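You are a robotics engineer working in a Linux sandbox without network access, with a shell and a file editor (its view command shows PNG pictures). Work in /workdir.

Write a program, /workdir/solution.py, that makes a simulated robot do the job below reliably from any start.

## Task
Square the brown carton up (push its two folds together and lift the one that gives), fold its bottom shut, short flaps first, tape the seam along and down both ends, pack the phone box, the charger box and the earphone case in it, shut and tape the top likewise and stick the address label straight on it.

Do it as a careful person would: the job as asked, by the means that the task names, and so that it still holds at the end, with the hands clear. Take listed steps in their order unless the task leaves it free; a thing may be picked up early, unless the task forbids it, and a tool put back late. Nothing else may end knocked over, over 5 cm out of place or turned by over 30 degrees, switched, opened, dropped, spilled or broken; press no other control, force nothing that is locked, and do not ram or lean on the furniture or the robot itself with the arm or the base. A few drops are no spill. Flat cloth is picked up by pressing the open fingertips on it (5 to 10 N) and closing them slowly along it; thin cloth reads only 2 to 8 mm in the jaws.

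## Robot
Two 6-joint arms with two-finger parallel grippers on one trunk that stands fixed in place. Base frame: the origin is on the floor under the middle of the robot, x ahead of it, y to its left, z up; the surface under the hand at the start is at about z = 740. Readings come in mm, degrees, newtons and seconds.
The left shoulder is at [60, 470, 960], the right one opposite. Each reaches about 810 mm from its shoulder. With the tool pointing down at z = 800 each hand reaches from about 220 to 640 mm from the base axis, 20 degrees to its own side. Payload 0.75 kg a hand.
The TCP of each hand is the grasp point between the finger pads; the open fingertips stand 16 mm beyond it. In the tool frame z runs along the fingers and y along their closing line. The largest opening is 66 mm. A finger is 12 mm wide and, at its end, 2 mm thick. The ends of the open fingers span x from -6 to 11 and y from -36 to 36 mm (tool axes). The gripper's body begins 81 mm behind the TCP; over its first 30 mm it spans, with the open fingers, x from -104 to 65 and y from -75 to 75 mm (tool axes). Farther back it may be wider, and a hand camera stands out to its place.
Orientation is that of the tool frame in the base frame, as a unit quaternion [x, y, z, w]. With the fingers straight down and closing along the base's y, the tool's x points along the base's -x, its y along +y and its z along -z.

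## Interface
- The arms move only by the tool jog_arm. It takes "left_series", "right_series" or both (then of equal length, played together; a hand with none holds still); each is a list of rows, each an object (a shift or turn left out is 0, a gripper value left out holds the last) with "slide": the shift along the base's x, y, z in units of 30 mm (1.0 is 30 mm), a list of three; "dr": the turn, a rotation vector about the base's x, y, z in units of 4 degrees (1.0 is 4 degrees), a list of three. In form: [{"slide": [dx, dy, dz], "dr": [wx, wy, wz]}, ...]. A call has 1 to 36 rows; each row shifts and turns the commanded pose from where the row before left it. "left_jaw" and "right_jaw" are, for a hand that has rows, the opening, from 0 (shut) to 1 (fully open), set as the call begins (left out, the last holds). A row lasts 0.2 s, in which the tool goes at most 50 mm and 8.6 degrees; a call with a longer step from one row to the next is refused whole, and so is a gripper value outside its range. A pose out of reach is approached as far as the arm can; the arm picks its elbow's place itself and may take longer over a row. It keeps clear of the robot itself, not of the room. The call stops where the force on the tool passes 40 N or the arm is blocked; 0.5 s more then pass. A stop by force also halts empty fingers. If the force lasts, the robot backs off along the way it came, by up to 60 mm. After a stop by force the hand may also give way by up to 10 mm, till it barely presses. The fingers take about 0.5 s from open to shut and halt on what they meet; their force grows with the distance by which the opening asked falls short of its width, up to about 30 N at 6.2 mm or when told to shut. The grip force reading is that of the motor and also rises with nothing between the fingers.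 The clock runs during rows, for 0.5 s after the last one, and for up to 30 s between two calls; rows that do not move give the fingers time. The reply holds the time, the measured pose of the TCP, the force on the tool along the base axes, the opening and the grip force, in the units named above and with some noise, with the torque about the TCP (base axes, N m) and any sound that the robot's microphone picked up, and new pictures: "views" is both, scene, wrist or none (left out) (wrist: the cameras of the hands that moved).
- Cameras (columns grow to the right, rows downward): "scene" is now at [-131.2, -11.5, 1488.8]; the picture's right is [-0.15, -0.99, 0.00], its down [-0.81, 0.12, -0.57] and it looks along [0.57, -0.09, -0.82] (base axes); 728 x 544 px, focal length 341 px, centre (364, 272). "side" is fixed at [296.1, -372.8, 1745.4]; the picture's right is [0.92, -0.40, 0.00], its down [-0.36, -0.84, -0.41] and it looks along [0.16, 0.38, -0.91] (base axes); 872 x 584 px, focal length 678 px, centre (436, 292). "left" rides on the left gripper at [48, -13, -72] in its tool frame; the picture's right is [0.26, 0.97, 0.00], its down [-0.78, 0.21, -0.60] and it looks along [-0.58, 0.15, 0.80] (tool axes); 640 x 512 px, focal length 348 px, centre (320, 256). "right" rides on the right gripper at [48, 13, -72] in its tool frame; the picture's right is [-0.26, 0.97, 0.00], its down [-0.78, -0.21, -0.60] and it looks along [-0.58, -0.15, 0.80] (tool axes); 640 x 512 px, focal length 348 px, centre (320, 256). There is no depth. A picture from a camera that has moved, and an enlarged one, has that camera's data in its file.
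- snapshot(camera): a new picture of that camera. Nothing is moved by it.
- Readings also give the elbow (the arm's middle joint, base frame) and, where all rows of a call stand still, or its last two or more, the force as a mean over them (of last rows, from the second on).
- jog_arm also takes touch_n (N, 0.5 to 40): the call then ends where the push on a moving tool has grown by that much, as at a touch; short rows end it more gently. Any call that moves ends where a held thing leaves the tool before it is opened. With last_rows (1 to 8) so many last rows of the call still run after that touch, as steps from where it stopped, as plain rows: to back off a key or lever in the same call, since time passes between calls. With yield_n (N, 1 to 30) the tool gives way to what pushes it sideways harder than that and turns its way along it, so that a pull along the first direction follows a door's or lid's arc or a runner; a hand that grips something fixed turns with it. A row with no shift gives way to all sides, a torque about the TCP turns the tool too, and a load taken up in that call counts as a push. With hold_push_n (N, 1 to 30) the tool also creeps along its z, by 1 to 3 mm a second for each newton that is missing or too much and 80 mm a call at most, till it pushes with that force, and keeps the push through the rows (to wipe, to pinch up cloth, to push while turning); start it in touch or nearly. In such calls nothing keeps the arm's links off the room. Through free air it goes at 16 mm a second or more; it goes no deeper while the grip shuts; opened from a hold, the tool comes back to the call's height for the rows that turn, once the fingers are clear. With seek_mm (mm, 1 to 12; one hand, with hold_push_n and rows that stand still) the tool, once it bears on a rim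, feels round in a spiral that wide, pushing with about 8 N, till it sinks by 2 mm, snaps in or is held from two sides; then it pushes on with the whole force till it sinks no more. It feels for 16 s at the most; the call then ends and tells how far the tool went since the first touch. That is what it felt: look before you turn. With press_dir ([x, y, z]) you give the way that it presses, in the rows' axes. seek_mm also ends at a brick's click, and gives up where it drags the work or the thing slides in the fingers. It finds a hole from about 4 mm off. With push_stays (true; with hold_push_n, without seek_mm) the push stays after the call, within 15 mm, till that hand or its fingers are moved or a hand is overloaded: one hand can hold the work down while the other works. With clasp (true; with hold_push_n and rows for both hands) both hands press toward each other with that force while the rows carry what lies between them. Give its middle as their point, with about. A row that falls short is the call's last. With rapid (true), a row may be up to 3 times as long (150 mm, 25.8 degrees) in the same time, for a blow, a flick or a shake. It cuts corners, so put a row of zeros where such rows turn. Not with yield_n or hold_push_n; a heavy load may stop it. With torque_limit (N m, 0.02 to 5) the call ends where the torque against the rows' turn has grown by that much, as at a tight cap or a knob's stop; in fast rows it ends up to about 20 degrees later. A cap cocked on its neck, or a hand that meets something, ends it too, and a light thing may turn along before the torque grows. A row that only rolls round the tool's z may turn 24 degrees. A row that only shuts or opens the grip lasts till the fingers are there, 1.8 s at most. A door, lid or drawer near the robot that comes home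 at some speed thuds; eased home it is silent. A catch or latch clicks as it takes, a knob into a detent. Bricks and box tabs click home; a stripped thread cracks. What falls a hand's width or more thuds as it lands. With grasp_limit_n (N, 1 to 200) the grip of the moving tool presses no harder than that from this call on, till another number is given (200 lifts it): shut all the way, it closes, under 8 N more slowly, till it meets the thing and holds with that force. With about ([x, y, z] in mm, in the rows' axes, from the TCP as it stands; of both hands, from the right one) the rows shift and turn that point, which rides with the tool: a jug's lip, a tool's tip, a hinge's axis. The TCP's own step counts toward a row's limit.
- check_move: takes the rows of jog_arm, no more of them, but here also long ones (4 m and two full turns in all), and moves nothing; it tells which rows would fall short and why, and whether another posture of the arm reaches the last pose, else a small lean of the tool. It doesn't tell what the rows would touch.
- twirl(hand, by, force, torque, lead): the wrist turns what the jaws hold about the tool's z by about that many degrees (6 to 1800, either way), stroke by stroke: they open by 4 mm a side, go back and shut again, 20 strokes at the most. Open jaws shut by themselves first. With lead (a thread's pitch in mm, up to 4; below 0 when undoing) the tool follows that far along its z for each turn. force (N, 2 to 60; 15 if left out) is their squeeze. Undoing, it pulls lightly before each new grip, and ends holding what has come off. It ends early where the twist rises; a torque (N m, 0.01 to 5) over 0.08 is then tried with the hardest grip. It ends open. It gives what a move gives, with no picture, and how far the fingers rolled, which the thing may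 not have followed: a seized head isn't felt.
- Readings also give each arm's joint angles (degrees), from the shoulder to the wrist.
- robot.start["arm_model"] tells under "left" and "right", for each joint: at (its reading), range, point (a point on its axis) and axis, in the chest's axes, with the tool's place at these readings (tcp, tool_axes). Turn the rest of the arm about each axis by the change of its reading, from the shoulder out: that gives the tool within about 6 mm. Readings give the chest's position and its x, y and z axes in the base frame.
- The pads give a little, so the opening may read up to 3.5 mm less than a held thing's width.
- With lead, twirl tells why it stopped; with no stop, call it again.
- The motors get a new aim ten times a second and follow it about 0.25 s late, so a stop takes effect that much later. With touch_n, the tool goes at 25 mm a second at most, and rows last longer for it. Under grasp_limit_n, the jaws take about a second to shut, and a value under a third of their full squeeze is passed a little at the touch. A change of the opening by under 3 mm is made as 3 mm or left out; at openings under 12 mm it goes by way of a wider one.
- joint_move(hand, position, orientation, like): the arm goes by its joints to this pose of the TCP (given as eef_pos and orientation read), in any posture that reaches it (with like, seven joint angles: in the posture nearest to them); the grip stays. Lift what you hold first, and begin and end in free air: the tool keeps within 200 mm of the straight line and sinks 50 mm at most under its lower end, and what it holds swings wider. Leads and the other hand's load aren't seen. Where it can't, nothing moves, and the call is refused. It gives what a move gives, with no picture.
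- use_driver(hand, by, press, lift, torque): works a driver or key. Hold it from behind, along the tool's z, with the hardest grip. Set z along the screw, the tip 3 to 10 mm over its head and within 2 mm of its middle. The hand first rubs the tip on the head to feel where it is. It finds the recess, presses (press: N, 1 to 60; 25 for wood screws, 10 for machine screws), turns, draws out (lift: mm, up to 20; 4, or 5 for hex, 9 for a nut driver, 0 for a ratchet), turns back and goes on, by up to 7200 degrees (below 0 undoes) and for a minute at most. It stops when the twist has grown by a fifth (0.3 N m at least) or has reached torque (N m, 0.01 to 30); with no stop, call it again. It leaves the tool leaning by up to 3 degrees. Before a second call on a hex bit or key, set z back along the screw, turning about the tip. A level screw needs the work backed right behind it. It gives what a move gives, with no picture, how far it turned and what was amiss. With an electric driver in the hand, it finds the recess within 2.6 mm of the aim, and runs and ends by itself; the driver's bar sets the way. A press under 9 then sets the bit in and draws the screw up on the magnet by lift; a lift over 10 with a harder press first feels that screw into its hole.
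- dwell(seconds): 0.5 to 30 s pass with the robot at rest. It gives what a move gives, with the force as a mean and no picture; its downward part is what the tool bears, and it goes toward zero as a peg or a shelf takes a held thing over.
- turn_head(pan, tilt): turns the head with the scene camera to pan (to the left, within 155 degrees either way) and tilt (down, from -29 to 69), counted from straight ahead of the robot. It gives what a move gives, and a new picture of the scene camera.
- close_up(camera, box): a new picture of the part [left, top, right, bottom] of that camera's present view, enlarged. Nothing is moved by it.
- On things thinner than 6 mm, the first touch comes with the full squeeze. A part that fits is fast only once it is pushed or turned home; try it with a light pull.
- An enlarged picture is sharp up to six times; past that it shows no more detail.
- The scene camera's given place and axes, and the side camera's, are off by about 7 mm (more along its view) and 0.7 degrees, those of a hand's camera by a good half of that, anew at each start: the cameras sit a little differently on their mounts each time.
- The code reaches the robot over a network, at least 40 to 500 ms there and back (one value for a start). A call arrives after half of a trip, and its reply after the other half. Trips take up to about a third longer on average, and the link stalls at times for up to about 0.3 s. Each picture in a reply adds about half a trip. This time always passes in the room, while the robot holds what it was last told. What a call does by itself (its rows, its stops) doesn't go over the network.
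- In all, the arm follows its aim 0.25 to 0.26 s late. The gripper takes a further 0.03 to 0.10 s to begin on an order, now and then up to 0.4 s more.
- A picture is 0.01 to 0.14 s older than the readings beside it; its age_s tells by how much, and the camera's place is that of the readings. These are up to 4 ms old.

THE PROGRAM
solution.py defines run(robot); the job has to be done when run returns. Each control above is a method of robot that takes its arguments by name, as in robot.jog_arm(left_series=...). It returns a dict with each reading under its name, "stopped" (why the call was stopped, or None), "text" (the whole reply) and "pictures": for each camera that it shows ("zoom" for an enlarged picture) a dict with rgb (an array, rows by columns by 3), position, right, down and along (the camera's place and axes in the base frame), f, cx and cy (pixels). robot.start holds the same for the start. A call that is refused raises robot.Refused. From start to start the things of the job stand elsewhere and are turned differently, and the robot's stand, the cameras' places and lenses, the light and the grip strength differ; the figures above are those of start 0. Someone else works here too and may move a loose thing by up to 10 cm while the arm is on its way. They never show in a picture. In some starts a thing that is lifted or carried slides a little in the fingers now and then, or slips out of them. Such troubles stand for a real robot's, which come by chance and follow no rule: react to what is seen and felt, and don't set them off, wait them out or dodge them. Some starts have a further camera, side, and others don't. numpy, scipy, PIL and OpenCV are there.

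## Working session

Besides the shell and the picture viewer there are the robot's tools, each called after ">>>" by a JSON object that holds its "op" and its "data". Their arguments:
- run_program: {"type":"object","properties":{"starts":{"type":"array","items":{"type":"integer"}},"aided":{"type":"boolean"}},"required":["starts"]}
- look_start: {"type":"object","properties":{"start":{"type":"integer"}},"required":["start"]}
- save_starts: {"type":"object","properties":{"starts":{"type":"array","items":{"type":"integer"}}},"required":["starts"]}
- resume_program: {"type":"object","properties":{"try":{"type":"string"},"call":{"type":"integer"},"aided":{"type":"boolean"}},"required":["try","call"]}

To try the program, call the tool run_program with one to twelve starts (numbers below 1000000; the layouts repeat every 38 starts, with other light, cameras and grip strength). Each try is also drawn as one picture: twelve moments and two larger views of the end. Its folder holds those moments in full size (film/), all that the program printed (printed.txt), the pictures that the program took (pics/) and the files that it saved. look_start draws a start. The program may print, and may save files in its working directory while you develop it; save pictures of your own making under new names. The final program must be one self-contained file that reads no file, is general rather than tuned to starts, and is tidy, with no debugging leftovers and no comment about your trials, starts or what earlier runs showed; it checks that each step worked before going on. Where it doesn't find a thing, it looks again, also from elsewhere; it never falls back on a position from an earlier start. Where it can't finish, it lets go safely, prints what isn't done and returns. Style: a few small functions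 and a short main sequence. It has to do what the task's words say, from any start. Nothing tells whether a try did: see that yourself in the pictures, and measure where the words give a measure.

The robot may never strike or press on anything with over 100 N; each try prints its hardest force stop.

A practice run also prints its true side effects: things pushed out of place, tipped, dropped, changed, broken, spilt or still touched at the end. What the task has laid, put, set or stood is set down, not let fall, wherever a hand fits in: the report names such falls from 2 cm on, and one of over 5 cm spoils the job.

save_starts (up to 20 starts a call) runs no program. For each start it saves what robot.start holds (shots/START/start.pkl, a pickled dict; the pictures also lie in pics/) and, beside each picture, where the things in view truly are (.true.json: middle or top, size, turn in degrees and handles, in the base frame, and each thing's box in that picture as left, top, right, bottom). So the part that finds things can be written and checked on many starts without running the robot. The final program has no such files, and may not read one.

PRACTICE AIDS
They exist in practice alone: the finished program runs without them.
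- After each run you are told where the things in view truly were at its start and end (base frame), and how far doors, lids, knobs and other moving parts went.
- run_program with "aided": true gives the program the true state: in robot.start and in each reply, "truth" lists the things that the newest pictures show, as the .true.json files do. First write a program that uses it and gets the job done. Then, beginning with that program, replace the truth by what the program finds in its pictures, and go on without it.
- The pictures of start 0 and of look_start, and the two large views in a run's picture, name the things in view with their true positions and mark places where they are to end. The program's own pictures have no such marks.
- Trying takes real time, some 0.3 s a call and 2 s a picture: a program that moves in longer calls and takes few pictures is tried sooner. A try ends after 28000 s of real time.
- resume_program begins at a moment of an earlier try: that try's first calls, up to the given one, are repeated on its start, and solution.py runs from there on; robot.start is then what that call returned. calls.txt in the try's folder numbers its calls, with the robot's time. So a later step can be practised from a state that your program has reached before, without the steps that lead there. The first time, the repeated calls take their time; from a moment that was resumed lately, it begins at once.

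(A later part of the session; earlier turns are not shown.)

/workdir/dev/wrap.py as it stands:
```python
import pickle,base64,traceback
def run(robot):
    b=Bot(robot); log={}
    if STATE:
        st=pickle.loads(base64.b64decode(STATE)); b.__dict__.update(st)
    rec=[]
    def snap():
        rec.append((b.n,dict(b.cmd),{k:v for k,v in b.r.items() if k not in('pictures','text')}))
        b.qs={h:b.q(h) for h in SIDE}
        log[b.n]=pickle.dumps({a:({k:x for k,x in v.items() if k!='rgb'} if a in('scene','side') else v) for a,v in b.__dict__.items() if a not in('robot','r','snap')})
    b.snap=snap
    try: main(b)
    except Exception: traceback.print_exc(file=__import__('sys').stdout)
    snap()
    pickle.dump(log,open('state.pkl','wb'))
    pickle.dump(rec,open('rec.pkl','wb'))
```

View /workdir/tmp/a.png

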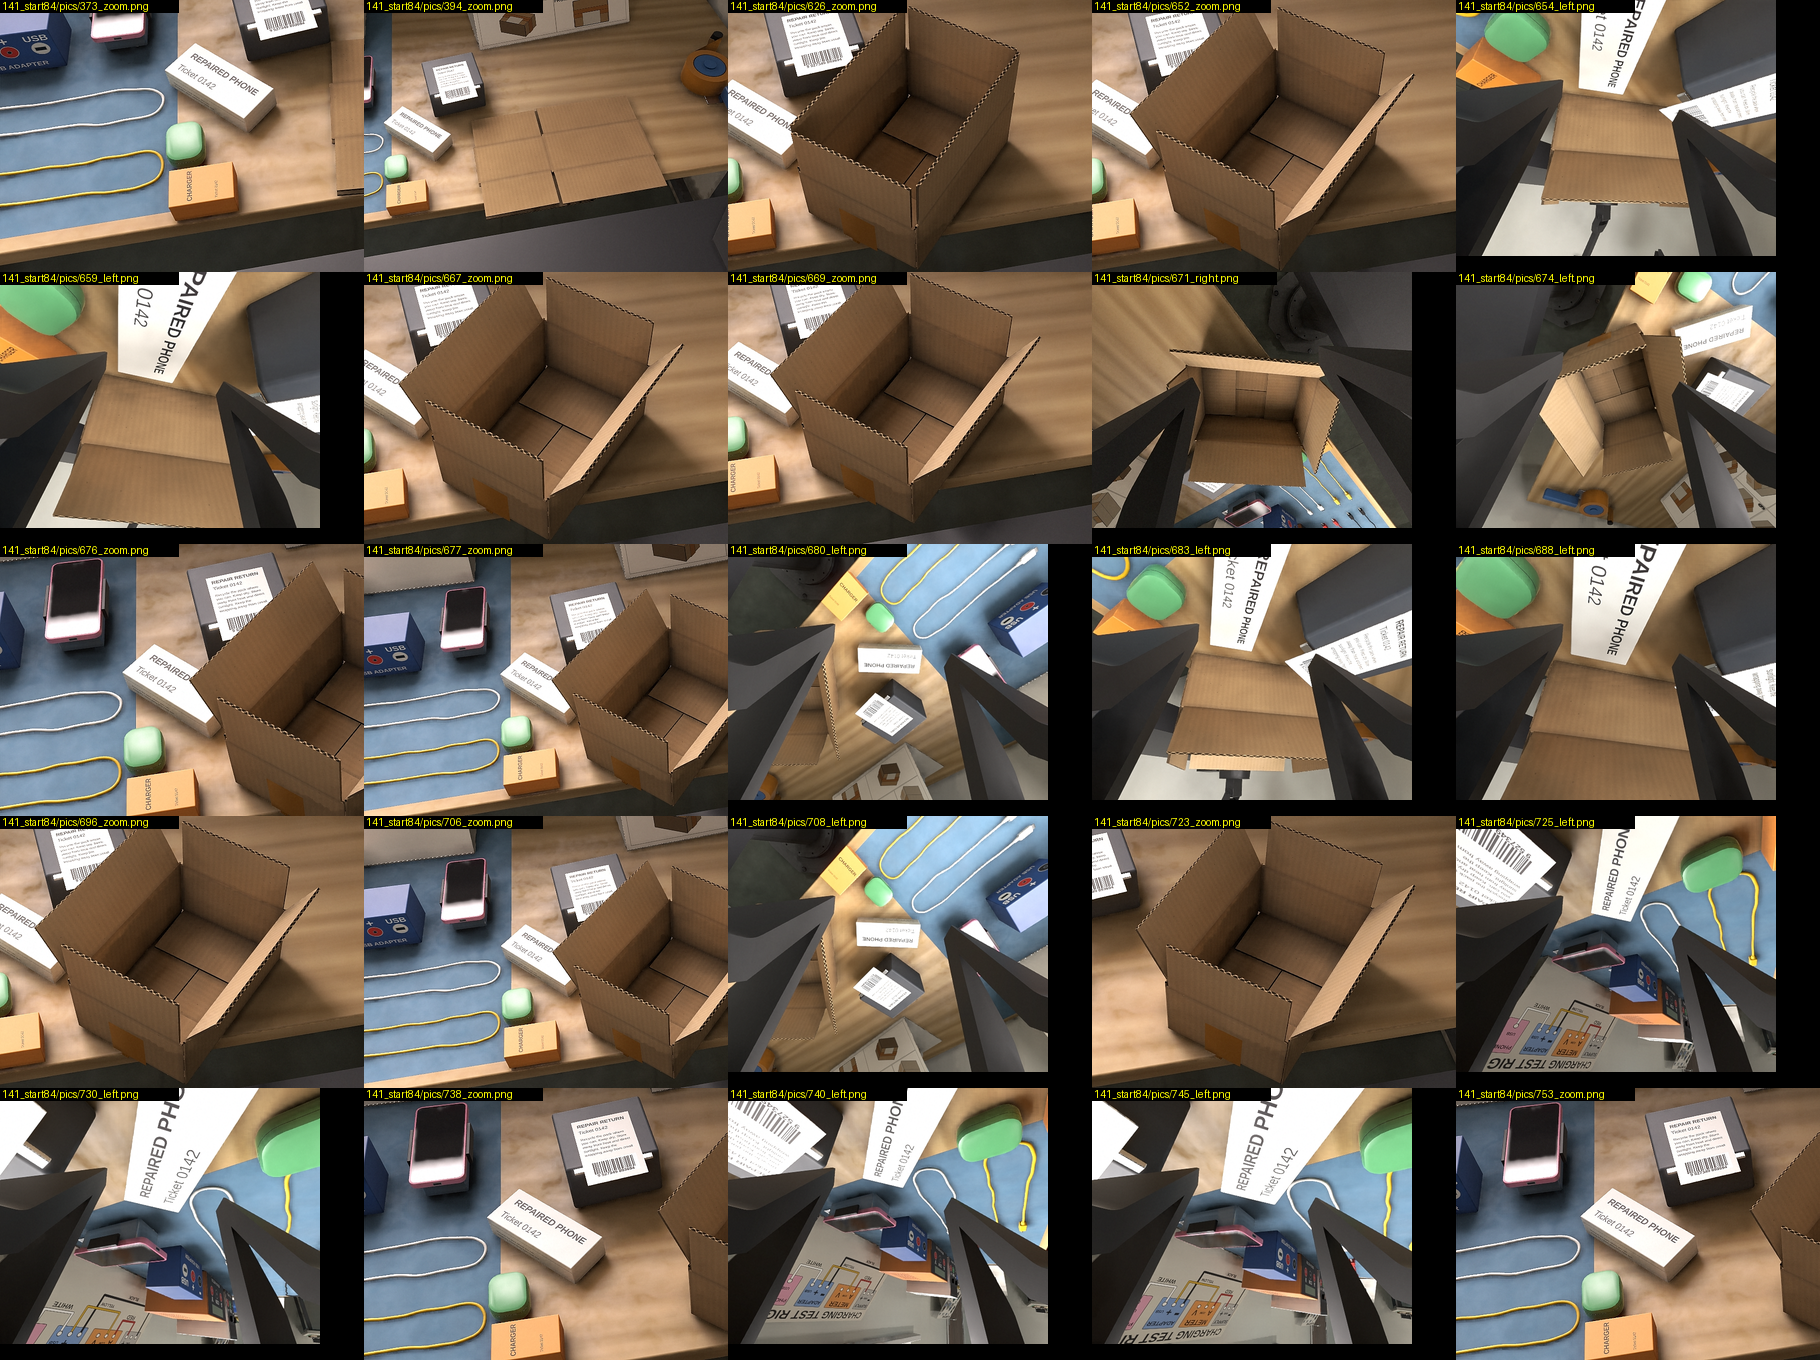

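```bash
cd /workdir; cat src/core.py
```

```text
"""Squares a flat carton up, tapes its bottom, packs it, tapes its top and labels it.

The arms and cameras are first calibrated against each other from pictures. Things are found by matching their edges in
the pictures, and every step ends with a look at what it did. The main sequence is STEPS and run(), at the end.
Lengths are in mm, angles in degrees and forces in N.
"""
import math
from collections import namedtuple
from contextlib import suppress
from functools import cache, cached_property, lru_cache, partial
from itertools import combinations, islice, product

import cv2
import numpy as np
from scipy.spatial.transform import Rotation

X, Y, Z = np.eye(3)
ZERO = np.zeros(3)
TABLE = 740.0


class Trouble(Exception):
    """A step did not work out."""


class Dropped(Trouble):
    """What a hand held has slipped out of it."""


# ---------------------------------------------------------------- geometry

# A place, an orientation, and the force that the hand is to exert there.
Pose = namedtuple('Pose', 'p R force', defaults=(ZERO,))
# A block on the table: the middle of its base, the way of its length, and its length, width and height.
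Thing = namedtuple('Thing', 'centre along size')


def vec(*values):
    return np.array(values, float)


def norm(v):
    return math.hypot(*v)


def cross(a, b):
    return vec(a[1] * b[2] - a[2] * b[1], a[2] * b[0] - a[0] * b[2], a[0] * b[1] - a[1] * b[0])


def unit(v):
    return np.asarray(v, float) / norm(v)


def sin(degrees):
    return math.sin(math.radians(degrees))


def cos(degrees):
    return math.cos(math.radians(degrees))


def wrap(degrees, period=360):
    return (degrees + period / 2) % period - period / 2


def level(yaw):
    """The horizontal direction with this yaw."""
    return vec(cos(yaw), sin(yaw), 0)


def compass(count):
    """Horizontal directions all round."""
    angles = (np.arange(count) + 0.5) * 2 * math.pi / count
    return np.c_[np.cos(angles), np.sin(angles), 0 * angles]


def yaw_of(v):
    return math.degrees(math.atan2(v[1], v[0]))


def at_height(p, z):
    return vec(p[0], p[1], z)


def rotation(degrees):
    return cv2.Rodrigues(np.radians(degrees))[0]


def turn(axis, degrees):
    return rotation(unit(axis) * degrees)


def turn_between(a, b):
    """Rotation vector in degrees that takes orientation a to b."""
    return np.degrees(Rotation.from_matrix(b @ a.T).as_rotvec())


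def frame(z, x=None, y=None):
    """The orientation with this z axis whose x or y axis is nearest to the one given."""
    z = unit(z)
    x = unit(cross(cross(z, x) if y is None else y, z))
    return np.c_[x, cross(z, x), z]


def blend(a, b, s):
    return Pose(a.p + s * (b.p - a.p), rotation(turn_between(a.R, b.R) * s) @ a.R, a.force + s * (b.force - a.force))


def shifted(pose, shift, force=ZERO):
    return Pose(pose.p + shift, pose.R, force)


def distances(points, thing):
    """How far points are from a thing."""
    local = (points - thing.centre) @ np.c_[thing.along, cross(Z, thing.along), Z]
    beyond = np.c_[np.abs(local[:, :2]) - np.divide(thing.size[:2], 2), local[:, 2] - thing.size[2]]
    return np.linalg.norm(np.maximum(beyond, 0), axis=1) + np.minimum(beyond.max(1), 0)


# ---------------------------------------------------------------- arms

SHOULDER = vec(60, -470, 960)       # of the right arm; the left one is its mirror image
UPPER_ARM, FOREARM, HAND, ELBOW_SET = 305.9, 300.0, 200.0, 11.31
JOINT_LOW = vec(-173, -102, 28, -176, 4, -176)      # the wrist is never taken through its stretched posture
JOINT_HIGH = vec(173, 68, 176, 176, 124, 176)
STIFFNESS = vec(1.5, 3.8, 3.4, 0.9, 1.8, 0.17) * 1000       # N mm per degree
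FRICTION = vec(0.1, 0.62, 0.45, 0.2, 0.26, 0.2)             # degrees by which a moving joint trails
SAG = 7.6                                                   # N of its own weight that the arm does not make up for
FINGERTIPS = Pose(vec(0, 0, 16), np.eye(3))
# The hand as groups of balls (x, y, z in the tool frame, and radius): rail and wrist, camera, bracket; and one shut finger.
HAND_PARTS = [np.array([(x, y, -85, 16) for x in (-7, 7) for y in (-62, -31, 0, 31, 62)]
                       + [(0, 0, -122, 28), (0, 0, -160, 36), (0, 0, -200, 34)]),
              np.array([(54, 0, -82, 22), (25, 0, -95, 14)]),
              np.array([(-90, -10, -117, 24), (-90, 10, -117, 24), (-45, 0, -112, 24)])]
FINGER_BALLS = np.array([(x * (0.35 * back + 1), 0.34 * back, 16 - back, 3 + back / 25)
                         for back in (2, 20, 40, 64) for x in (-1, 0, 1)])


class Arm:
    """Kinematics of one arm, and the aims that make its soft joints follow a path and press as asked.

    Poses are those of the working frame: the fingertips, or the part of a held thing that does the work.
    """

    def __init__(self, name):
        self.name = name
        self.side = 1 if name == 'left' else -1
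        self.mirror = np.diag([1.0, -self.side, 1.0])
        self.camera = Camera(name, self)
        self.work, self.load, self.cargo = FINGERTIPS, 0.0, []
        self.force = ZERO
        self.offsets = np.zeros(6)      # true joint angles less their readings
        self.way = np.zeros(6)
        self.leads = np.array([-FRICTION, FRICTION])
        self.joints = self.goal = self.aim = self.width = None

    def tcp(self, q):
        upper, fore = 90 - q[1] - ELBOW_SET, 90 - q[1] - q[2]
        wrist = (level(q[0]) * (UPPER_ARM * cos(upper) + FOREARM * cos(fore))
                 + Z * (UPPER_ARM * sin(upper) + FOREARM * sin(fore)))
        T = rotation(Z * q[0]) @ rotation(Y * -fore) @ rotation(X * q[3]) @ rotation(Y * q[4]) @ rotation(X * q[5])
        R = np.c_[-T[:, 2], T[:, 1], T[:, 0]]
        return Pose(self.mirror @ (SHOULDER + wrist + HAND * R[:, 2]), self.mirror @ R @ self.mirror)

    def pose_at(self, q):
        p, R, _ = self.tcp(q)
        return Pose(p + R @ self.work.p, R @ self.work.R)

    @property
    def pose(self):
        """Where the working frame is."""
        return self.pose_at(self.joints)

    @property
    def target(self):
        """Where the working frame was last sent."""
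        return self.pose_at(self.goal)._replace(force=self.force)

    @property
    def busy(self):
        """Whether the hand holds something, or holds it down."""
        return bool(self.load) or self.force.any()

    def hold(self, pose, weight, cargo):
        """Makes the frame of a held thing, which is at this pose, the working frame; cargo is its balls in that frame."""
        p, R, _ = self.tcp(self.joints)
        self.work, self.load, self.cargo = Pose(R.T @ (pose.p - p), R.T @ pose.R), weight, cargo

    def holding_at(self, pose):
        """The working frame's pose when the fingertips are at this one."""
        return Pose(pose.p + pose.R @ (self.work.p - FINGERTIPS.p), pose.R @ self.work.R)

    def release(self):
        self.work, self.load, self.cargo = FINGERTIPS, 0.0, []

    def posture(self, pose):
        """The joint angles that put the working frame at this pose; None if there are none."""
        R = pose.R @ self.work.R.T
        wrist = self.mirror @ (pose.p - R @ self.work.p - HAND * R[:, 2]) - SHOULDER
        span, out = norm(wrist), norm(wrist[:2])
        if not 60 < span < UPPER_ARM + FOREARM:
            return None
        upper = math.atan2(wrist[2], out) + math.acos((UPPER_ARM ** 2 + span ** 2 - FOREARM ** 2) / (2 * UPPER_ARM * span))
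        fore = math.degrees(math.atan2(wrist[2] - UPPER_ARM * math.sin(upper), out - UPPER_ARM * math.cos(upper)))
        q1, q2 = yaw_of(wrist), 90 - math.degrees(upper) - ELBOW_SET
        R = self.mirror @ R @ self.mirror
        T = rotation(Y * fore) @ rotation(Z * -q1) @ np.c_[R[:, 2], R[:, 1], -R[:, 0]]
        q = vec(q1, q2, 90 - fore - q2, yaw_of((-T[2, 0], T[1, 0])), math.degrees(math.acos(np.clip(T[0, 0], -1, 1))),
                yaw_of((T[0, 2], T[0, 1])))
        return q if np.all(q - self.offsets > JOINT_LOW) and np.all(q - self.offsets < JOINT_HIGH) else None

    def solve(self, pose, near=None):
        q = self.posture(pose)
        if q is None or near is not None and np.abs(q - near).max() > 50:
            raise Trouble(f'the {self.name} hand cannot reach {np.round(pose.p)}')
        return q

    def reaches(self, pose):
        """Whether the arm gets there with its elbow well bent and its wrist off its limits."""
        q = self.posture(pose)
        return q is not None and q[2] > 48 and q[4] > 13 and np.abs(q[[3, 5]]).max() < 162

    def homeward(self, point):
        """The horizontal direction from a point to the shoulder."""
        return unit(at_height(self.mirror @ SHOULDER - point, 0))

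    def raised(self, pose, height):
        """A pose this far above another, tipped toward the shoulder if it can't be reached otherwise."""
        axis = cross(Z, self.homeward(pose.p))
        poses = [Pose(pose.p + height * Z, turn(axis, lean) @ pose.R) for lean in range(0, 45, 4)]
        return next(filter(self.reaches, poses), poses[0])

    def hand_balls(self, pose, opening):
        """The groups of balls (middles, radii) that make up the hand at this pose, with its fingers that far apart."""
        fingers = [(FINGER_BALLS + (0, opening / 2, 0, 0)) * (1, side, 1, 1) for side in (-1, 1)]
        return [(pose.p + (part[:, :3] - self.work.p) @ self.work.R @ pose.R.T, part[:, 3]) for part in HAND_PARTS + fingers]

    def clearance(self, pose, things, opening):
        """The least room between things and the hand with what it holds."""
        cargo = [([pose.p + pose.R @ middle], [radius]) for middle, radius in self.cargo]
        middles, radii = map(np.concatenate, zip(*self.hand_balls(pose, opening), *cargo))
        return min([(distances(middles, thing) - radii).min() for thing in things], default=math.inf)

    def limbs(self):
        """The arm as it stands, in groups of balls whose hulls hold it."""
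        q, hand = self.joints, self.hand_balls(self.pose, self.width)
        elbow = self.mirror @ (SHOULDER + UPPER_ARM * (level(q[0]) * sin(q[1] + ELBOW_SET) + Z * cos(q[1] + ELBOW_SET)))
        return [(middles, radii + 3) for middles, radii in hand] + [(np.array([hand[0][0][-1], elbow]), vec(38, 55)),
                                                                   (np.array([elbow, self.mirror @ SHOULDER]), vec(55, 55))]

    def levers(self, q, point):
        """Shift in mm, per radian of each joint, of a point fixed in the tool frame."""
        places = [self.tcp(q + 0.01 * step) for step in np.vstack([np.zeros(6), np.eye(6)])]
        places = np.array([p + R @ point for p, R, _ in places])
        return (places[1:] - places[0]) / math.radians(0.01)

    def lead_to(self, q, force):
        """The aim for the next row: ahead of q by what friction, weight and the wanted force take up."""
        step = q - self.goal
        self.way = np.clip(self.way + step / 0.08, -1, 1)
        self.goal, self.force = q, force
        torque = self.levers(q, vec(0, 0, -0.7 * HAND))[:, 2] * SAG
        if self.load or force.any():
            torque += self.levers(q, self.work.p) @ force + self.levers(q, self.work.p / 2)[:, 2] * self.load
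        return self.tcp(q - self.offsets + (self.leads * [1 - self.way, 1 + self.way]).sum(0) / 2 + torque / STIFFNESS)

    def learn(self):
        """Takes from what the joints are off by, in free air, how far ahead their aims have to be."""
        error = self.goal - self.joints
        self.leads = self.leads + error * np.array([self.way < -0.5, self.way > 0.5])
        self.leads = np.clip(self.leads, -3 * FRICTION - 0.5, 3 * FRICTION + 0.5)
        self.way = np.where(np.abs(error) > 0.1, np.sign(error), self.way)

    def set_offsets(self, offsets):
        self.joints, self.goal = self.joints + offsets - self.offsets, self.goal + offsets - self.offsets
        self.offsets = offsets

    def lag(self):
        """How far the working frame is short of where it was sent."""
        return self.target.p - self.pose.p


def row_count(a, b, mm, degrees):
    return max(1, math.ceil(max(norm(b.p - a.p) / mm, norm(turn_between(a.R, b.R)) / degrees,
                                norm(b.force - a.force) / 3) - 1e-6))


class Rig:
    """The robot, with moves along poses for one arm or both."""

    def __init__(self, robot):
        self.robot = robot
        self.left, self.right = self.arms = Arm('left'), Arm('right')
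        self.head = Camera('scene')
        self.heard = []
        self.scene = Scene()
        self.read(robot.start)
        for arm in self.arms:
            self.restart(arm)
            arm.aim = Pose(arm.aim.p + 8 * Z, frame(-Z, y=Y))

    def read(self, reply):
        for arm in self.arms:
            if arm.name + '_width' in reply:
                arm.joints = np.delete(vec(*reply[arm.name + '_joint angles']), 2) + arm.offsets
                arm.width = reply[arm.name + '_width']
        for line in reply['text'].split('\n'):
            if line.startswith('heard:'):
                self.heard += line[6:].replace(',', ' ').split()
        return reply

    def call(self, control, **arguments):
        try:
            return self.read(getattr(self.robot, control)(**arguments))
        except self.robot.Refused as refusal:
            raise Trouble(f'{control} was refused: {refusal}')

    @staticmethod
    def restart(arm):
        """After a stop the controller goes on from where the arm is."""
        arm.goal, arm.aim, arm.force = arm.joints, arm.tcp(arm.joints - arm.offsets), ZERO
        arm.way = np.zeros(6)

    def move(self, paths, speed=25, jaws=None, rest=0, **options):
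        """Takes the arms along their paths, {arm: pose or poses}, in step; speed is in mm a row."""
        paths = {arm: [path] if isinstance(path, Pose) else list(path) for arm, path in paths.items()}
        here = {arm: arm.target for arm in paths}
        tracks = {arm: [(arm.goal, arm.force)] for arm in paths}
        for i in range(max(map(len, paths.values()))):
            there = {arm: path[min(i, len(path) - 1)] for arm, path in paths.items()}
            rows = max(row_count(here[arm], there[arm], speed, min(6, 2 + speed / 5)) for arm in paths)
            for arm, track in tracks.items():
                for row in range(1, rows + 1):
                    pose = blend(here[arm], there[arm], row / rows)
                    track.append((arm.solve(pose, near=track[-1][0]), pose.force))
            here = there
        self.play({arm: track[1:] + track[-1:] * rest for arm, track in tracks.items()}, jaws, **options)

    def route(self, arm, pose, opening):
        """Joint angles, a row apart, on the lowest way to a pose that keeps the hand off the obstacles."""
        def room(q):
            return arm.clearance(arm.pose_at(q), obstacles, opening)

        end, obstacles, routes = arm.solve(pose), self.scene.obstacles(), []
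        for height in (0, 40, 80, 130, 190):
            try:
                stops = [arm.goal] + [arm.solve(arm.raised(arm.pose_at(q), height)) for q in (arm.goal, end) if height] + [end]
            except Trouble:
                break
            route = [a + (b - a) * s for a, b in zip(stops, stops[1:])
                     for s in np.linspace(0, 1, 2 + int(np.abs((b - a) / vec(4, 4, 4, 7, 7, 8)).max()))[1:]]
            routes.append((min(map(room, route)), route))
            if routes[-1][0] > min(25, room(arm.goal) - 2, room(end) - 2):
                break
        return max(routes, key=lambda route: route[0])[1]

    def swing(self, poses, jaws=None):
        """Takes the arms through free air to their poses, {arm: pose}."""
        routes = {arm: self.route(arm, pose, max(arm.width, (jaws or {}).get(arm, 0))) for arm, pose in poses.items()}
        rows = max(map(len, routes.values()))
        self.play({arm: [(route[min(row, len(route) - 1)], ZERO) for row in range(rows)] for arm, route in routes.items()}, jaws)

    def play(self, tracks, jaws=None, **options):
        """Sends rows that lead the arms through their tracks of (joint angles, force)."""
        series = {arm: [] for arm in tracks}
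        for steps in zip(*tracks.values()):
            aims = {arm: arm.lead_to(*step) for arm, step in zip(tracks, steps)}
            parts = max(row_count(arm.aim, aim, 48, 8.3) for arm, aim in aims.items())
            for arm, aim in aims.items():
                series[arm] += parts * [{'slide': list((aim.p - arm.aim.p) / 30 / parts),
                                         'dr': list(turn_between(arm.aim.R, aim.R) / 4 / parts)}]
                arm.aim = aim
        options.update({arm.name + '_jaw': float(np.clip(mm / 66, 0, 1)) for arm, mm in (jaws or {}).items()})
        for first in range(0, max(map(len, series.values())), 36):
            reply = self.call('jog_arm', **{arm.name + '_series': rows[first:first + 36]
                                            for arm, rows in series.items()}, **options)
            emptied = [arm for arm in self.arms if arm.load and arm.width < 10]
            if reply['stopped'] or emptied or 'out of reach' in reply['text']:
                for arm in self.arms if reply['stopped'] else tracks:
                    self.restart(arm)
                if emptied or 'left the tool' in (reply['stopped'] or ''):
                    for arm in self.arms:
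                        arm.release()
                    raise Dropped('something slipped out of a hand')
                raise Trouble(reply['stopped'] or 'an arm was in its own way or the other one\'s')

    def settle(self, *arms, within=1.5):
        """Corrects what the arms, in free air, are off by."""
        for _ in range(3):
            off = [arm for arm in arms if norm(arm.lag()) > within]
            if not off:
                break
            for arm in off:
                arm.learn()
            self.play({arm: [(arm.goal, arm.force)] for arm in off})

    def reach(self, paths, **options):
        self.move(paths, **options)
        self.settle(*paths)

    def feel(self, ways, most=30):
        """Edges the arms on the way they came, {arm: direction}, until each is held up; tells whether all were."""
        trails = {arm: [arm.pose.p @ way] for arm, way in ways.items()}
        for _ in range(int(most / 3)):
            self.move({arm: shifted(arm.target, 3 * ways[arm], arm.force) for arm in trails})
            for arm, trail in list(trails.items()):
                trail.append(arm.pose.p @ ways[arm])
                if len(trail) > 2 and trail[-1] - trail[-3] < 2.2:
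                    del trails[arm]
            if not trails:
                return True
        return False

    def grip(self, arm, opening, **options):
        """Sets the opening in mm and gives the fingers time."""
        self.play({arm: [(arm.goal, arm.force)] * 4}, {arm: opening}, **options)

    def retire(self, *arms):
        """Takes the hands that are not busy up and aside, out of the head's view of the table."""
        homes = {arm: Pose(vec(280, 520 * arm.side, 1060), frame(-Z, x=-X)) for arm in arms or self.arms if not arm.busy}
        away = {arm: home for arm, home in homes.items() if norm(arm.target.p - home.p) > 5}
        if away:
            self.swing(away)

    def wait(self, seconds):
        parts = math.ceil(seconds / 30)
        for _ in range(parts):
            self.call('dwell', seconds=seconds / parts)


def leaning(toward, lean, x=None, y=None):
    """Fingers down, with the hand tipped toward this horizontal direction."""
    return frame(-Z * cos(lean) - toward * sin(lean), x=x, y=y)
```

```bash
cd /workdir; cat x/m1.py; cat lg.sh; cat mk.py
```

```text
def main(b): job(b)
#!/bin/bash
# lg.sh run start [from-regex] [to-regex]
f=$(ls -d /workdir/runs/$1_start$2)/log.txt
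sed -n "/${3:-.}/,/${4:-NEVER}/p" $f | grep -v "^  [0-9]* \[" | cut -c1-150
#!/usr/bin/env python3
# mk.py [run:call] experiment.py : all of src/ + x/util.py + experiment + harness
import sys,pickle,base64,glob,py_compile,os
os.chdir('/workdir'); a=sys.argv[1:]; st=''
if ':' in a[0]:
    r,c=a.pop(0).split(':'); r,_,s=r.partition('_'); d=glob.glob(f'runs/{int(r):03d}_start{s or "*"}')[0]
    log=pickle.load(open(d+'/state.pkl','rb')); c=int(c) if c else max(log)
    st=base64.b64encode(log[c]).decode(); print(d,c)
src=[f'src/{n}.py' for n in open('src/ORDER').read().split()]
open('solution.py','w').write(''.join(open(f).read()+'\n' for f in src+['x/util.py']+a)+f'STATE={st!r}\n'+open('x/wrap.py').read())
py_compile.compile('solution.py',doraise=True)
os.system('python3 dry.py')
```

```bash
cd /workdir; cat x/wrap.py | head -90; grep -n "^def " x/util.py; cat final.py; cat dryall.sh
```

```text
np.set_printoptions(precision=1,suppress=True,linewidth=220)
class DevRig(Rig):
    def __init__(s,robot):
        s.T={}; s.n=0; s.log={}; s.rec=[]; s.dev={}; s.gauge=ZERO; s.last=None
        Rig.__init__(s,robot)
    def read(s,r):
        if 'left_width' in r: s.r={k:v for k,v in r.items() if k not in('pictures','truth')}
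        for t in r.get('truth') or []: s.T[t['name'].replace('brown carton ','')]=t
        for l in r['text'].split('\n'):
            if l.startswith('heard'): s.dev.setdefault('news',[]).append(l[7:])
            if l.startswith('heard') and 'rip' not in l or 'out of reach' in l: print('TEXT',s.n,l[:200])
        if r.get('stopped'): print('STOP',s.n,r['stopped'][:110])
        return Rig.read(s,r)
    def snap(s):
        f=io.BytesIO(); Pk(f).dump({a:v for a,v in s.__dict__.items() if a not in('robot','log','rec','last')}); s.log[s.n]=f.getvalue()
    def call(s,c,**k):
        if c!='jog_arm': s.snap()
        s.n+=1; r=Rig.call(s,c,**k)
        s.rec.append((s.n,[(a.goal,a.joints,a.aim,a.force,a.way,a.leads) for a in s.arms]))
        return r
    def play(s,*a,**k):
        s.snap(); Rig.play(s,*a,**k)
    def F(s,a): return vec(*s.r[a.name+'_wrist_force'])
    def show(s,tag='',*arms):
        if 'DRY' not in globals(): pr(' ',s.n,tag,*[x for a in arms or s.arms for x in(a.name[0],a.pose.p,'lag',a.lag(),s.F(a),a.width)])
    def zoom(s,P,h): 
        if 'DRY' not in globals(): look_at(s,s.head,P,h)
class Pk(pickle.Pickler):
    def persistent_id(s,o): return o.shape if isinstance(o,np.ndarray) and o.ndim==3 and o.size>1e5 else None
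class Unp(pickle.Unpickler):
    def persistent_load(s,shape): return np.broadcast_to(np.uint8(0),shape)
    def find_class(s,m,n): return globals()[n] if m.split('.')[0] not in('numpy','builtins','collections','copyreg') else super().find_class(m,n)
def run(robot):
    import types
    sys.modules.setdefault(Arm.__module__,types.ModuleType(Arm.__module__))
    for k,v in list(globals().items()):
        if isinstance(v,type) and v.__module__==Arm.__module__: setattr(sys.modules[Arm.__module__],k,v)
    b=DevRig(robot); DEV[:]=[b]
    if STATE:
        b.__dict__.update(Unp(io.BytesIO(base64.b64decode(STATE))).load())
        for k,v in Scene().__dict__.items(): b.scene.__dict__.setdefault(k,v)
        if b.scene.gun_home is b.scene.gun: b.scene.gun_home=None
    out=sys.stdout
    if 'DRY' not in globals(): sys.stdout=open('log.txt','w',buffering=1)
    try: main(b)
    except Exception as e:
        if 'DRY' in globals(): raise
        print('FAIL',b.n,repr(e)[:120],where(e)); b.show('end')
    sys.stdout=out
    if 'DRY' not in globals():
        b.snap(); pickle.dump(b.log,open('state.pkl','wb')); pickle.dump(b.rec,open('rec.pkl','wb'))
        L=open('log.txt').read().split('\n'); print('\n'.join(L[-30:] if STATE else [l for l in L if l.startswith(('FAIL','STOP','RETRY'))]+L[-3:]))
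def where(e): return ' < '.join(f'{f.name}:{f.lineno}' for f in traceback.extract_tb(e.__traceback__)[:0:-1] if f.name not in('<lambda>','play','call','steps_of','main'))
4:def tv(x): return np.array(x,float)
5:def fmt(x):
8:def pr(*a): print(' '.join(map(fmt,a)))
9:def true_flat(b):
12:def true_box(b):
18:def true_flaps(b):
22:def flaps(b,tag='',*a):
26:def true_thing(T,k):
28:def true_scene(T):
34:def true_gun(b,G0):
41:def gsee(b,tag,box,end=None):
45:def fsee(b,tag):
48:def psee(b,tag,name,box,arm):
52:def lsee(b,tag):
56:def hsee(b,tag):
59:def inlook(b,k,v,c):
61:def packed(v):
63:def keep(b,tag,views,**k):
65:def hook(f):
121:def steps_of(b,*fs):
125:def dev_trouble(b,e):
128:def job(b,first=0,last=99):
#!/usr/bin/env python3
"""builds the clean solution.py from src/"""
import re,os,ast,sys
os.chdir('/workdir')
s='\n\n'.join(open(f'src/{n}.py').read().rstrip('\n')+'\n' for n in open('src/ORDER').read().split())
s=re.sub(r"; (flaps|gsee|fsee|psee|lsee|hsee|inlook|rig\.show|rig\.zoom|pr|dev_trouble)\(.*$|; 'DRY' in .*$","",s,flags=re.M)
s=re.sub(r"^ *pr\(.*\n","",s,flags=re.M)
s=re.sub(r"\n{4,}","\n\n\n",s)
open(sys.argv[1] if sys.argv[1:] else 'solution.py','w').write(s)
t=ast.parse(s); import builtins,collections
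used=collections.Counter(n.id for n in ast.walk(t) if isinstance(n,ast.Name) and isinstance(n.ctx,ast.Load))+collections.Counter(n.attr for n in ast.walk(t) if isinstance(n,ast.Attribute) and isinstance(n.ctx,ast.Load))
made={n.id for n in ast.walk(t) if isinstance(n,ast.Name) and isinstance(n.ctx,ast.Store)}|{n.name for n in ast.walk(t) if isinstance(n,(ast.FunctionDef,ast.ClassDef,ast.ExceptHandler))}|{n.arg for n in ast.walk(t) if isinstance(n,ast.arg)}|{(a.asname or a.name) for n in ast.walk(t) if isinstance(n,(ast.Import,ast.ImportFrom)) for a in n.names}
print('unused',sorted(k for k in made|{n.attr for n in ast.walk(t) if isinstance(n,ast.Attribute) and isinstance(n.ctx,ast.Store)} if k and not used[k]))
print('undefined',sorted({n.id for n in ast.walk(t) if isinstance(n,ast.Name)}-made-set(dir(builtins))))
for f in ast.walk(t):
    if isinstance(f,ast.FunctionDef):
        L={n.id for n in ast.walk(f) if isinstance(n,ast.Name) and isinstance(n.ctx,ast.Load)}
        u={n.id for n in ast.walk(f) if isinstance(n,ast.Name) and isinstance(n.ctx,ast.Store)}|{a.arg for a in f.args.args}
        if u-L-{'_','self'}: print('local',f.name,u-L-{'_','self'})
L=s.split('\n'); print(len(L),'lines;',sum(len(l)>130 for l in L),'over 130;',[i+1 for i,l in enumerate(L) if re.search(r'\w\); \w',l) and '"""' not in l and '#' not in l])
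#!/bin/bash
cd /workdir; (python3 dry.py $(seq 0 2 37) > tmp/d0.txt &  python3 dry.py $(seq 1 2 37) > tmp/d1.txt; wait); cat tmp/d0.txt tmp/d1.txt | grep ^dry | sort -k2 -n | grep -E "${1:-untidy|Trouble|Error|WALL|Dropped}" | sed "s/< attempt.*job:[0-9]*//" | cut -c1-230 | head -12; cat tmp/d0.txt tmp/d1.txt | python3 margins.py; echo done
```

```bash
cd /workdir; sed -n 60,135p x/util.py | cut -c1-260; cat dry.py | cut -c1-220
```

```text
    if 'DRY' not in globals(): pr(' ',b.n,'inside',k,v.shot.camera.name,c*1000); keep(b,'in',[v],args=(b.scene.box,))
def packed(v):
    s=v.shot; return dict(s.picture,rgb=cv2.imencode('.png',v.rgb)[1],cam=s.camera.name,joints=s.joints,width=s.width,limbs=s.limbs)
def keep(b,tag,views,**k):
    if 'DRY' not in globals(): pickle.dump(dict(k,views=[packed(v) for v in views],T=dict(b.T),gauge=b.gauge,errors={c.name:c.errors for c in(b.head,b.left.camera,b.right.camera)}),open(f'v{b.n:03d}_{tag}.pkl','wb'))
def hook(f):
    name=f.__name__[1:]; old=globals()[name]; globals()[name]=lambda *a,**k:f(old,*a,**k)
if 'DRY' not in globals():
    @hook
    def _refine(old,views,*a,**k):
        m=old(views,*a,**k); b=DEV[0]
        if b.last is None or b.last[0] is not views or m.score>b.last[1].score or len(m.values)==8: b.last=views,m
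        return m
    @hook
    def _match_gun(old,views,gun):
        m=old(views,gun); b=DEV[0]; e=[]
        if b.T:
            f=slipped(gun,m.values); g=true_gun(b,f.R); c,t,_=true_box(b); R=turn(Z,wrap(yaw_of(b.scene.box.along)-yaw_of(t))); g=Pose(at_height(b.scene.box.top,TABLE)+R@(g.p-b.gauge-c),R@g.R); e=['e',g.R.T@(f.p-g.p)]
            keep(b,'gun',views,args=(gun,g,0))
        pr(b.n,'gun',m.values,m.score*100,*e); return m
    def thing_err(b,k):
        s=b.scene; t=s.label if k=='label' else s.goods.get(k) or Thing(s.gun.p-s.gun.R@vec(141.5,-50.5,0),s.gun.R[:,0],0)
        if TN.get(k,k) not in b.T: return ''
        g=true_thing(b.T,k); e=at_height(t.centre-g.centre,0)
        if k=='phone box' and not b.gauge.any(): b.gauge=e; pr('gauge',e)
        return np.r_[(e-b.gauge)[:2],wrap(yaw_of(t.along)-yaw_of(g.along),180)]
    @hook
    def _find(old,b,k,near=None):
        try: old(b,k,near)
        except Trouble: keep(b,k[:4],b.last[0]); raise
        e=thing_err(b,k); vs,m=b.last
        if len(e) and abs(e).max()>4 or len(vs)>1 or m.score<SURE[k]+.06: pr(b.n,'find',k,e,m.score*100,len(vs)); keep(b,k[:4],vs)
    @hook
    def _confirm(old,b,arm,k,*a):
        r=old(b,arm,k,*a); pr(b.n,'confirm',k[:4],arm.name[0],r,thing_err(b,k),b.last[1].score*100); keep(b,'c'+k[:4],b.last[0],args=a); return r
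    @hook
    def _find_fallen_gun(old,b):
        try: g=old(b)
        finally: keep(b,'fallen',b.last[0],args=(b.scene.carton,))
        t=b.T.get('blue tape gun'); pr(b.n,'fallen',g.p+g.R@GUN_HANDLE,yaw_of(g.R[:,0]),g.R[2,2],*([tv(t['handles'][0]),t['yaw'],t['tilt']] if t else [])); return g
    @hook
    def _find_loose_carton(old,b):
        try: old(b)
        finally: keep(b,'loose',b.last[0])
        pr(b.n,'loose',b.scene.box or b.scene.tube)
    @hook
    def _tape_marks(old,view,*a): keep(DEV[0],'tape',[view],args=a); return old(view,*a)
    @hook
    def _find_flat(old,b):
        old(b); f=b.scene.carton; pr(b.n,'flat',f.centre[:2],yaw_of(f.along),b.last[1].score*100,*(['e',(f.centre-true_flat(b)[0]-b.gauge)[:2],wrap(yaw_of(f.along)-yaw_of(true_flat(b)[1]))] if b.T else [])); return f
    @hook
    def _find_tube(old,b):
        t=b.scene.tube
        try: old(b); r=b.scene.tube
        finally: keep(b,'tube',b.last[0],args=(t,))
        c=b.T.get('brown carton'); pr(b.n,'tube',r[0][:2],yaw_of(r[1]),r[2],b.last[1].score*100,*(['true',b.T['left wall']['now']] if c else [])); return r
    @hook
    def _match_box(old,views,box,*a,**k):
        m=old(views,box,*a,**k); b=DEV[0]; v=m.values; keep(b,'box',views,args=(box,*a)); e=[]
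        if b.T: c,t,w=true_box(b); e=['e',(v[:2]-(c+b.gauge)[:2]),wrap(v[2]-yaw_of(t)),'th',b.T['left wall']['now'],v[4:]-true_flaps(b)]
        pr(b.n,'box',v[:2],v[2],v[3],v[4:],m.score*100,*e); return m
def steps_of(b,*fs):
    for f in fs:
        if 'DRY' not in globals(): print(f'== {b.n} {f.__name__} {b.r["time"]:.0f}s')
        f(b)
def dev_trouble(b,e):
    if 'DRY' in globals(): raise e
    print('RETRY',b.n,str(e)[:60],where(e)); b.show('at')
def job(b,first=0,last=99):
    for name,step in list(STEPS.items())[first:last]:
        if 'DRY' not in globals(): print(f'== {b.n} {name} {b.r["time"]:.0f}s')
        if not attempt(b,step): print('FAIL',b.n,name); return
#!/usr/bin/env python3
"""kinematic dry run of solution.py (ideal arms, ideal perception): dry.py [layouts]"""
import sys,io,contextlib,pickle,os,traceback
os.chdir('/workdir'); sys.path.insert(0,'.'); from tab import truth
G={'__name__':'sol','DRY':True}; exec(compile(open('solution.py').read(),'solution.py','exec'),G); globals().update({k:v for k,v in G.items() if k[0]!='_'})
exec(open('x/fake.py').read())
play=Rig.play; warn={}
def fake(s,tracks,jaws=None,**k):
    for arm,t in tracks.items():
        Q=np.array([q for q,f in t])
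        if Q[:,4].min()<11 or Q[:,2].min()<44 or abs(Q[:,[3,5]]).max()>163:
            f=sys._getframe()
            while f.f_code.co_name in('fake','play','move','swing','reach','grip','settle','feel','retire','go','roll','leave'): f=f.f_back
            warn.setdefault(f'{arm.name[0]} {f.f_code.co_name}',f'{Q[:,2].min():.0f}/{Q[:,4].min():.0f}/{abs(Q[:,[3,5]]).max():.0f}')
    if s.right in tracks and s.scene.gun_home or s.scene.gun:
        a=s.right; r=min([a.clearance(a.pose_at(q),[s.scene.wall],a.width) for q,f in tracks.get(a,[])[::2]],default=99)
        if r<4:
            f=sys._getframe()
            while f.f_code.co_name in('fake','play','move','swing','reach','grip','settle','feel','go','roll','leave'): f=f.f_back
            warn.setdefault(f'WALL {f.f_code.co_name}',round(r))
    play(s,tracks,jaws,**k)
    for arm in s.arms: arm.joints=arm.goal
    for arm,w in (jaws or {}).items():
        arm.width=min(w,66); f=sys._getframe()
        while f and f.f_code.co_name not in('take','grip_gun','take_gun','take_label'): f=f.f_back
        if f and not w: arm.width=f.f_locals['grip'].good.size[1] if f.f_code.co_name=='take' else 21 if 'gun' in f.f_code.co_name else 0
Rig.play=fake
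for n in map(int,sys.argv[1:] or [25]):
    d=pickle.load(open(f'shots/{n}/start.pkl','rb')); T={k.replace('brown carton ',''):v for k,v in truth(n).items()}; warn.clear()
    if 'back wall' not in T: c=T['brown carton']; T['back wall']={'axis':level(c['yaw']-90),'centre':tv(c['centre'])+150*level(c['yaw'])}
    g=pickle.load(open('tmp/guns.pkl','rb'))[n]; T['blue tape gun']=g
    if 'GUN' in os.environ:
        u=np.random.default_rng(n+int(os.environ['GUN'])).uniform(-1,1,3); T['blue tape gun']={'centre':g['centre']+vec(15*u[0],6*u[1],0),'yaw':g['yaw']+3*u[2]}
    W.clear(); W['n']=n; W['scene']=true_scene(T); W['scene'].side=g['side']; W['scene'].back={3:612,6:624,13:632,31:630,33:620,5:660,7:660}.get(n,696); W['rng']=np.random.default_rng([n,int(os.environ.get('FUZZ',0))])
    class Fake:
        class Refused(Exception): pass
        start=d
        def __getattr__(s,n): return lambda **k: dict(stopped=None,text='',pictures=dict(d['pictures'],zoom=d['pictures']['scene']))
    try: run(Fake()); r='ok'
    except Exception as e: r=repr(e)+' '+' < '.join(f'{f.name}:{f.lineno}' for f in traceback.extract_tb(e.__traceback__)[:2:-1] if f.name not in('<lambda>','steps_of'))
    print('dry',n,r,DEV[0].n,*[f'({k} {v})' for k,v in warn.items()],flush=True)
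```

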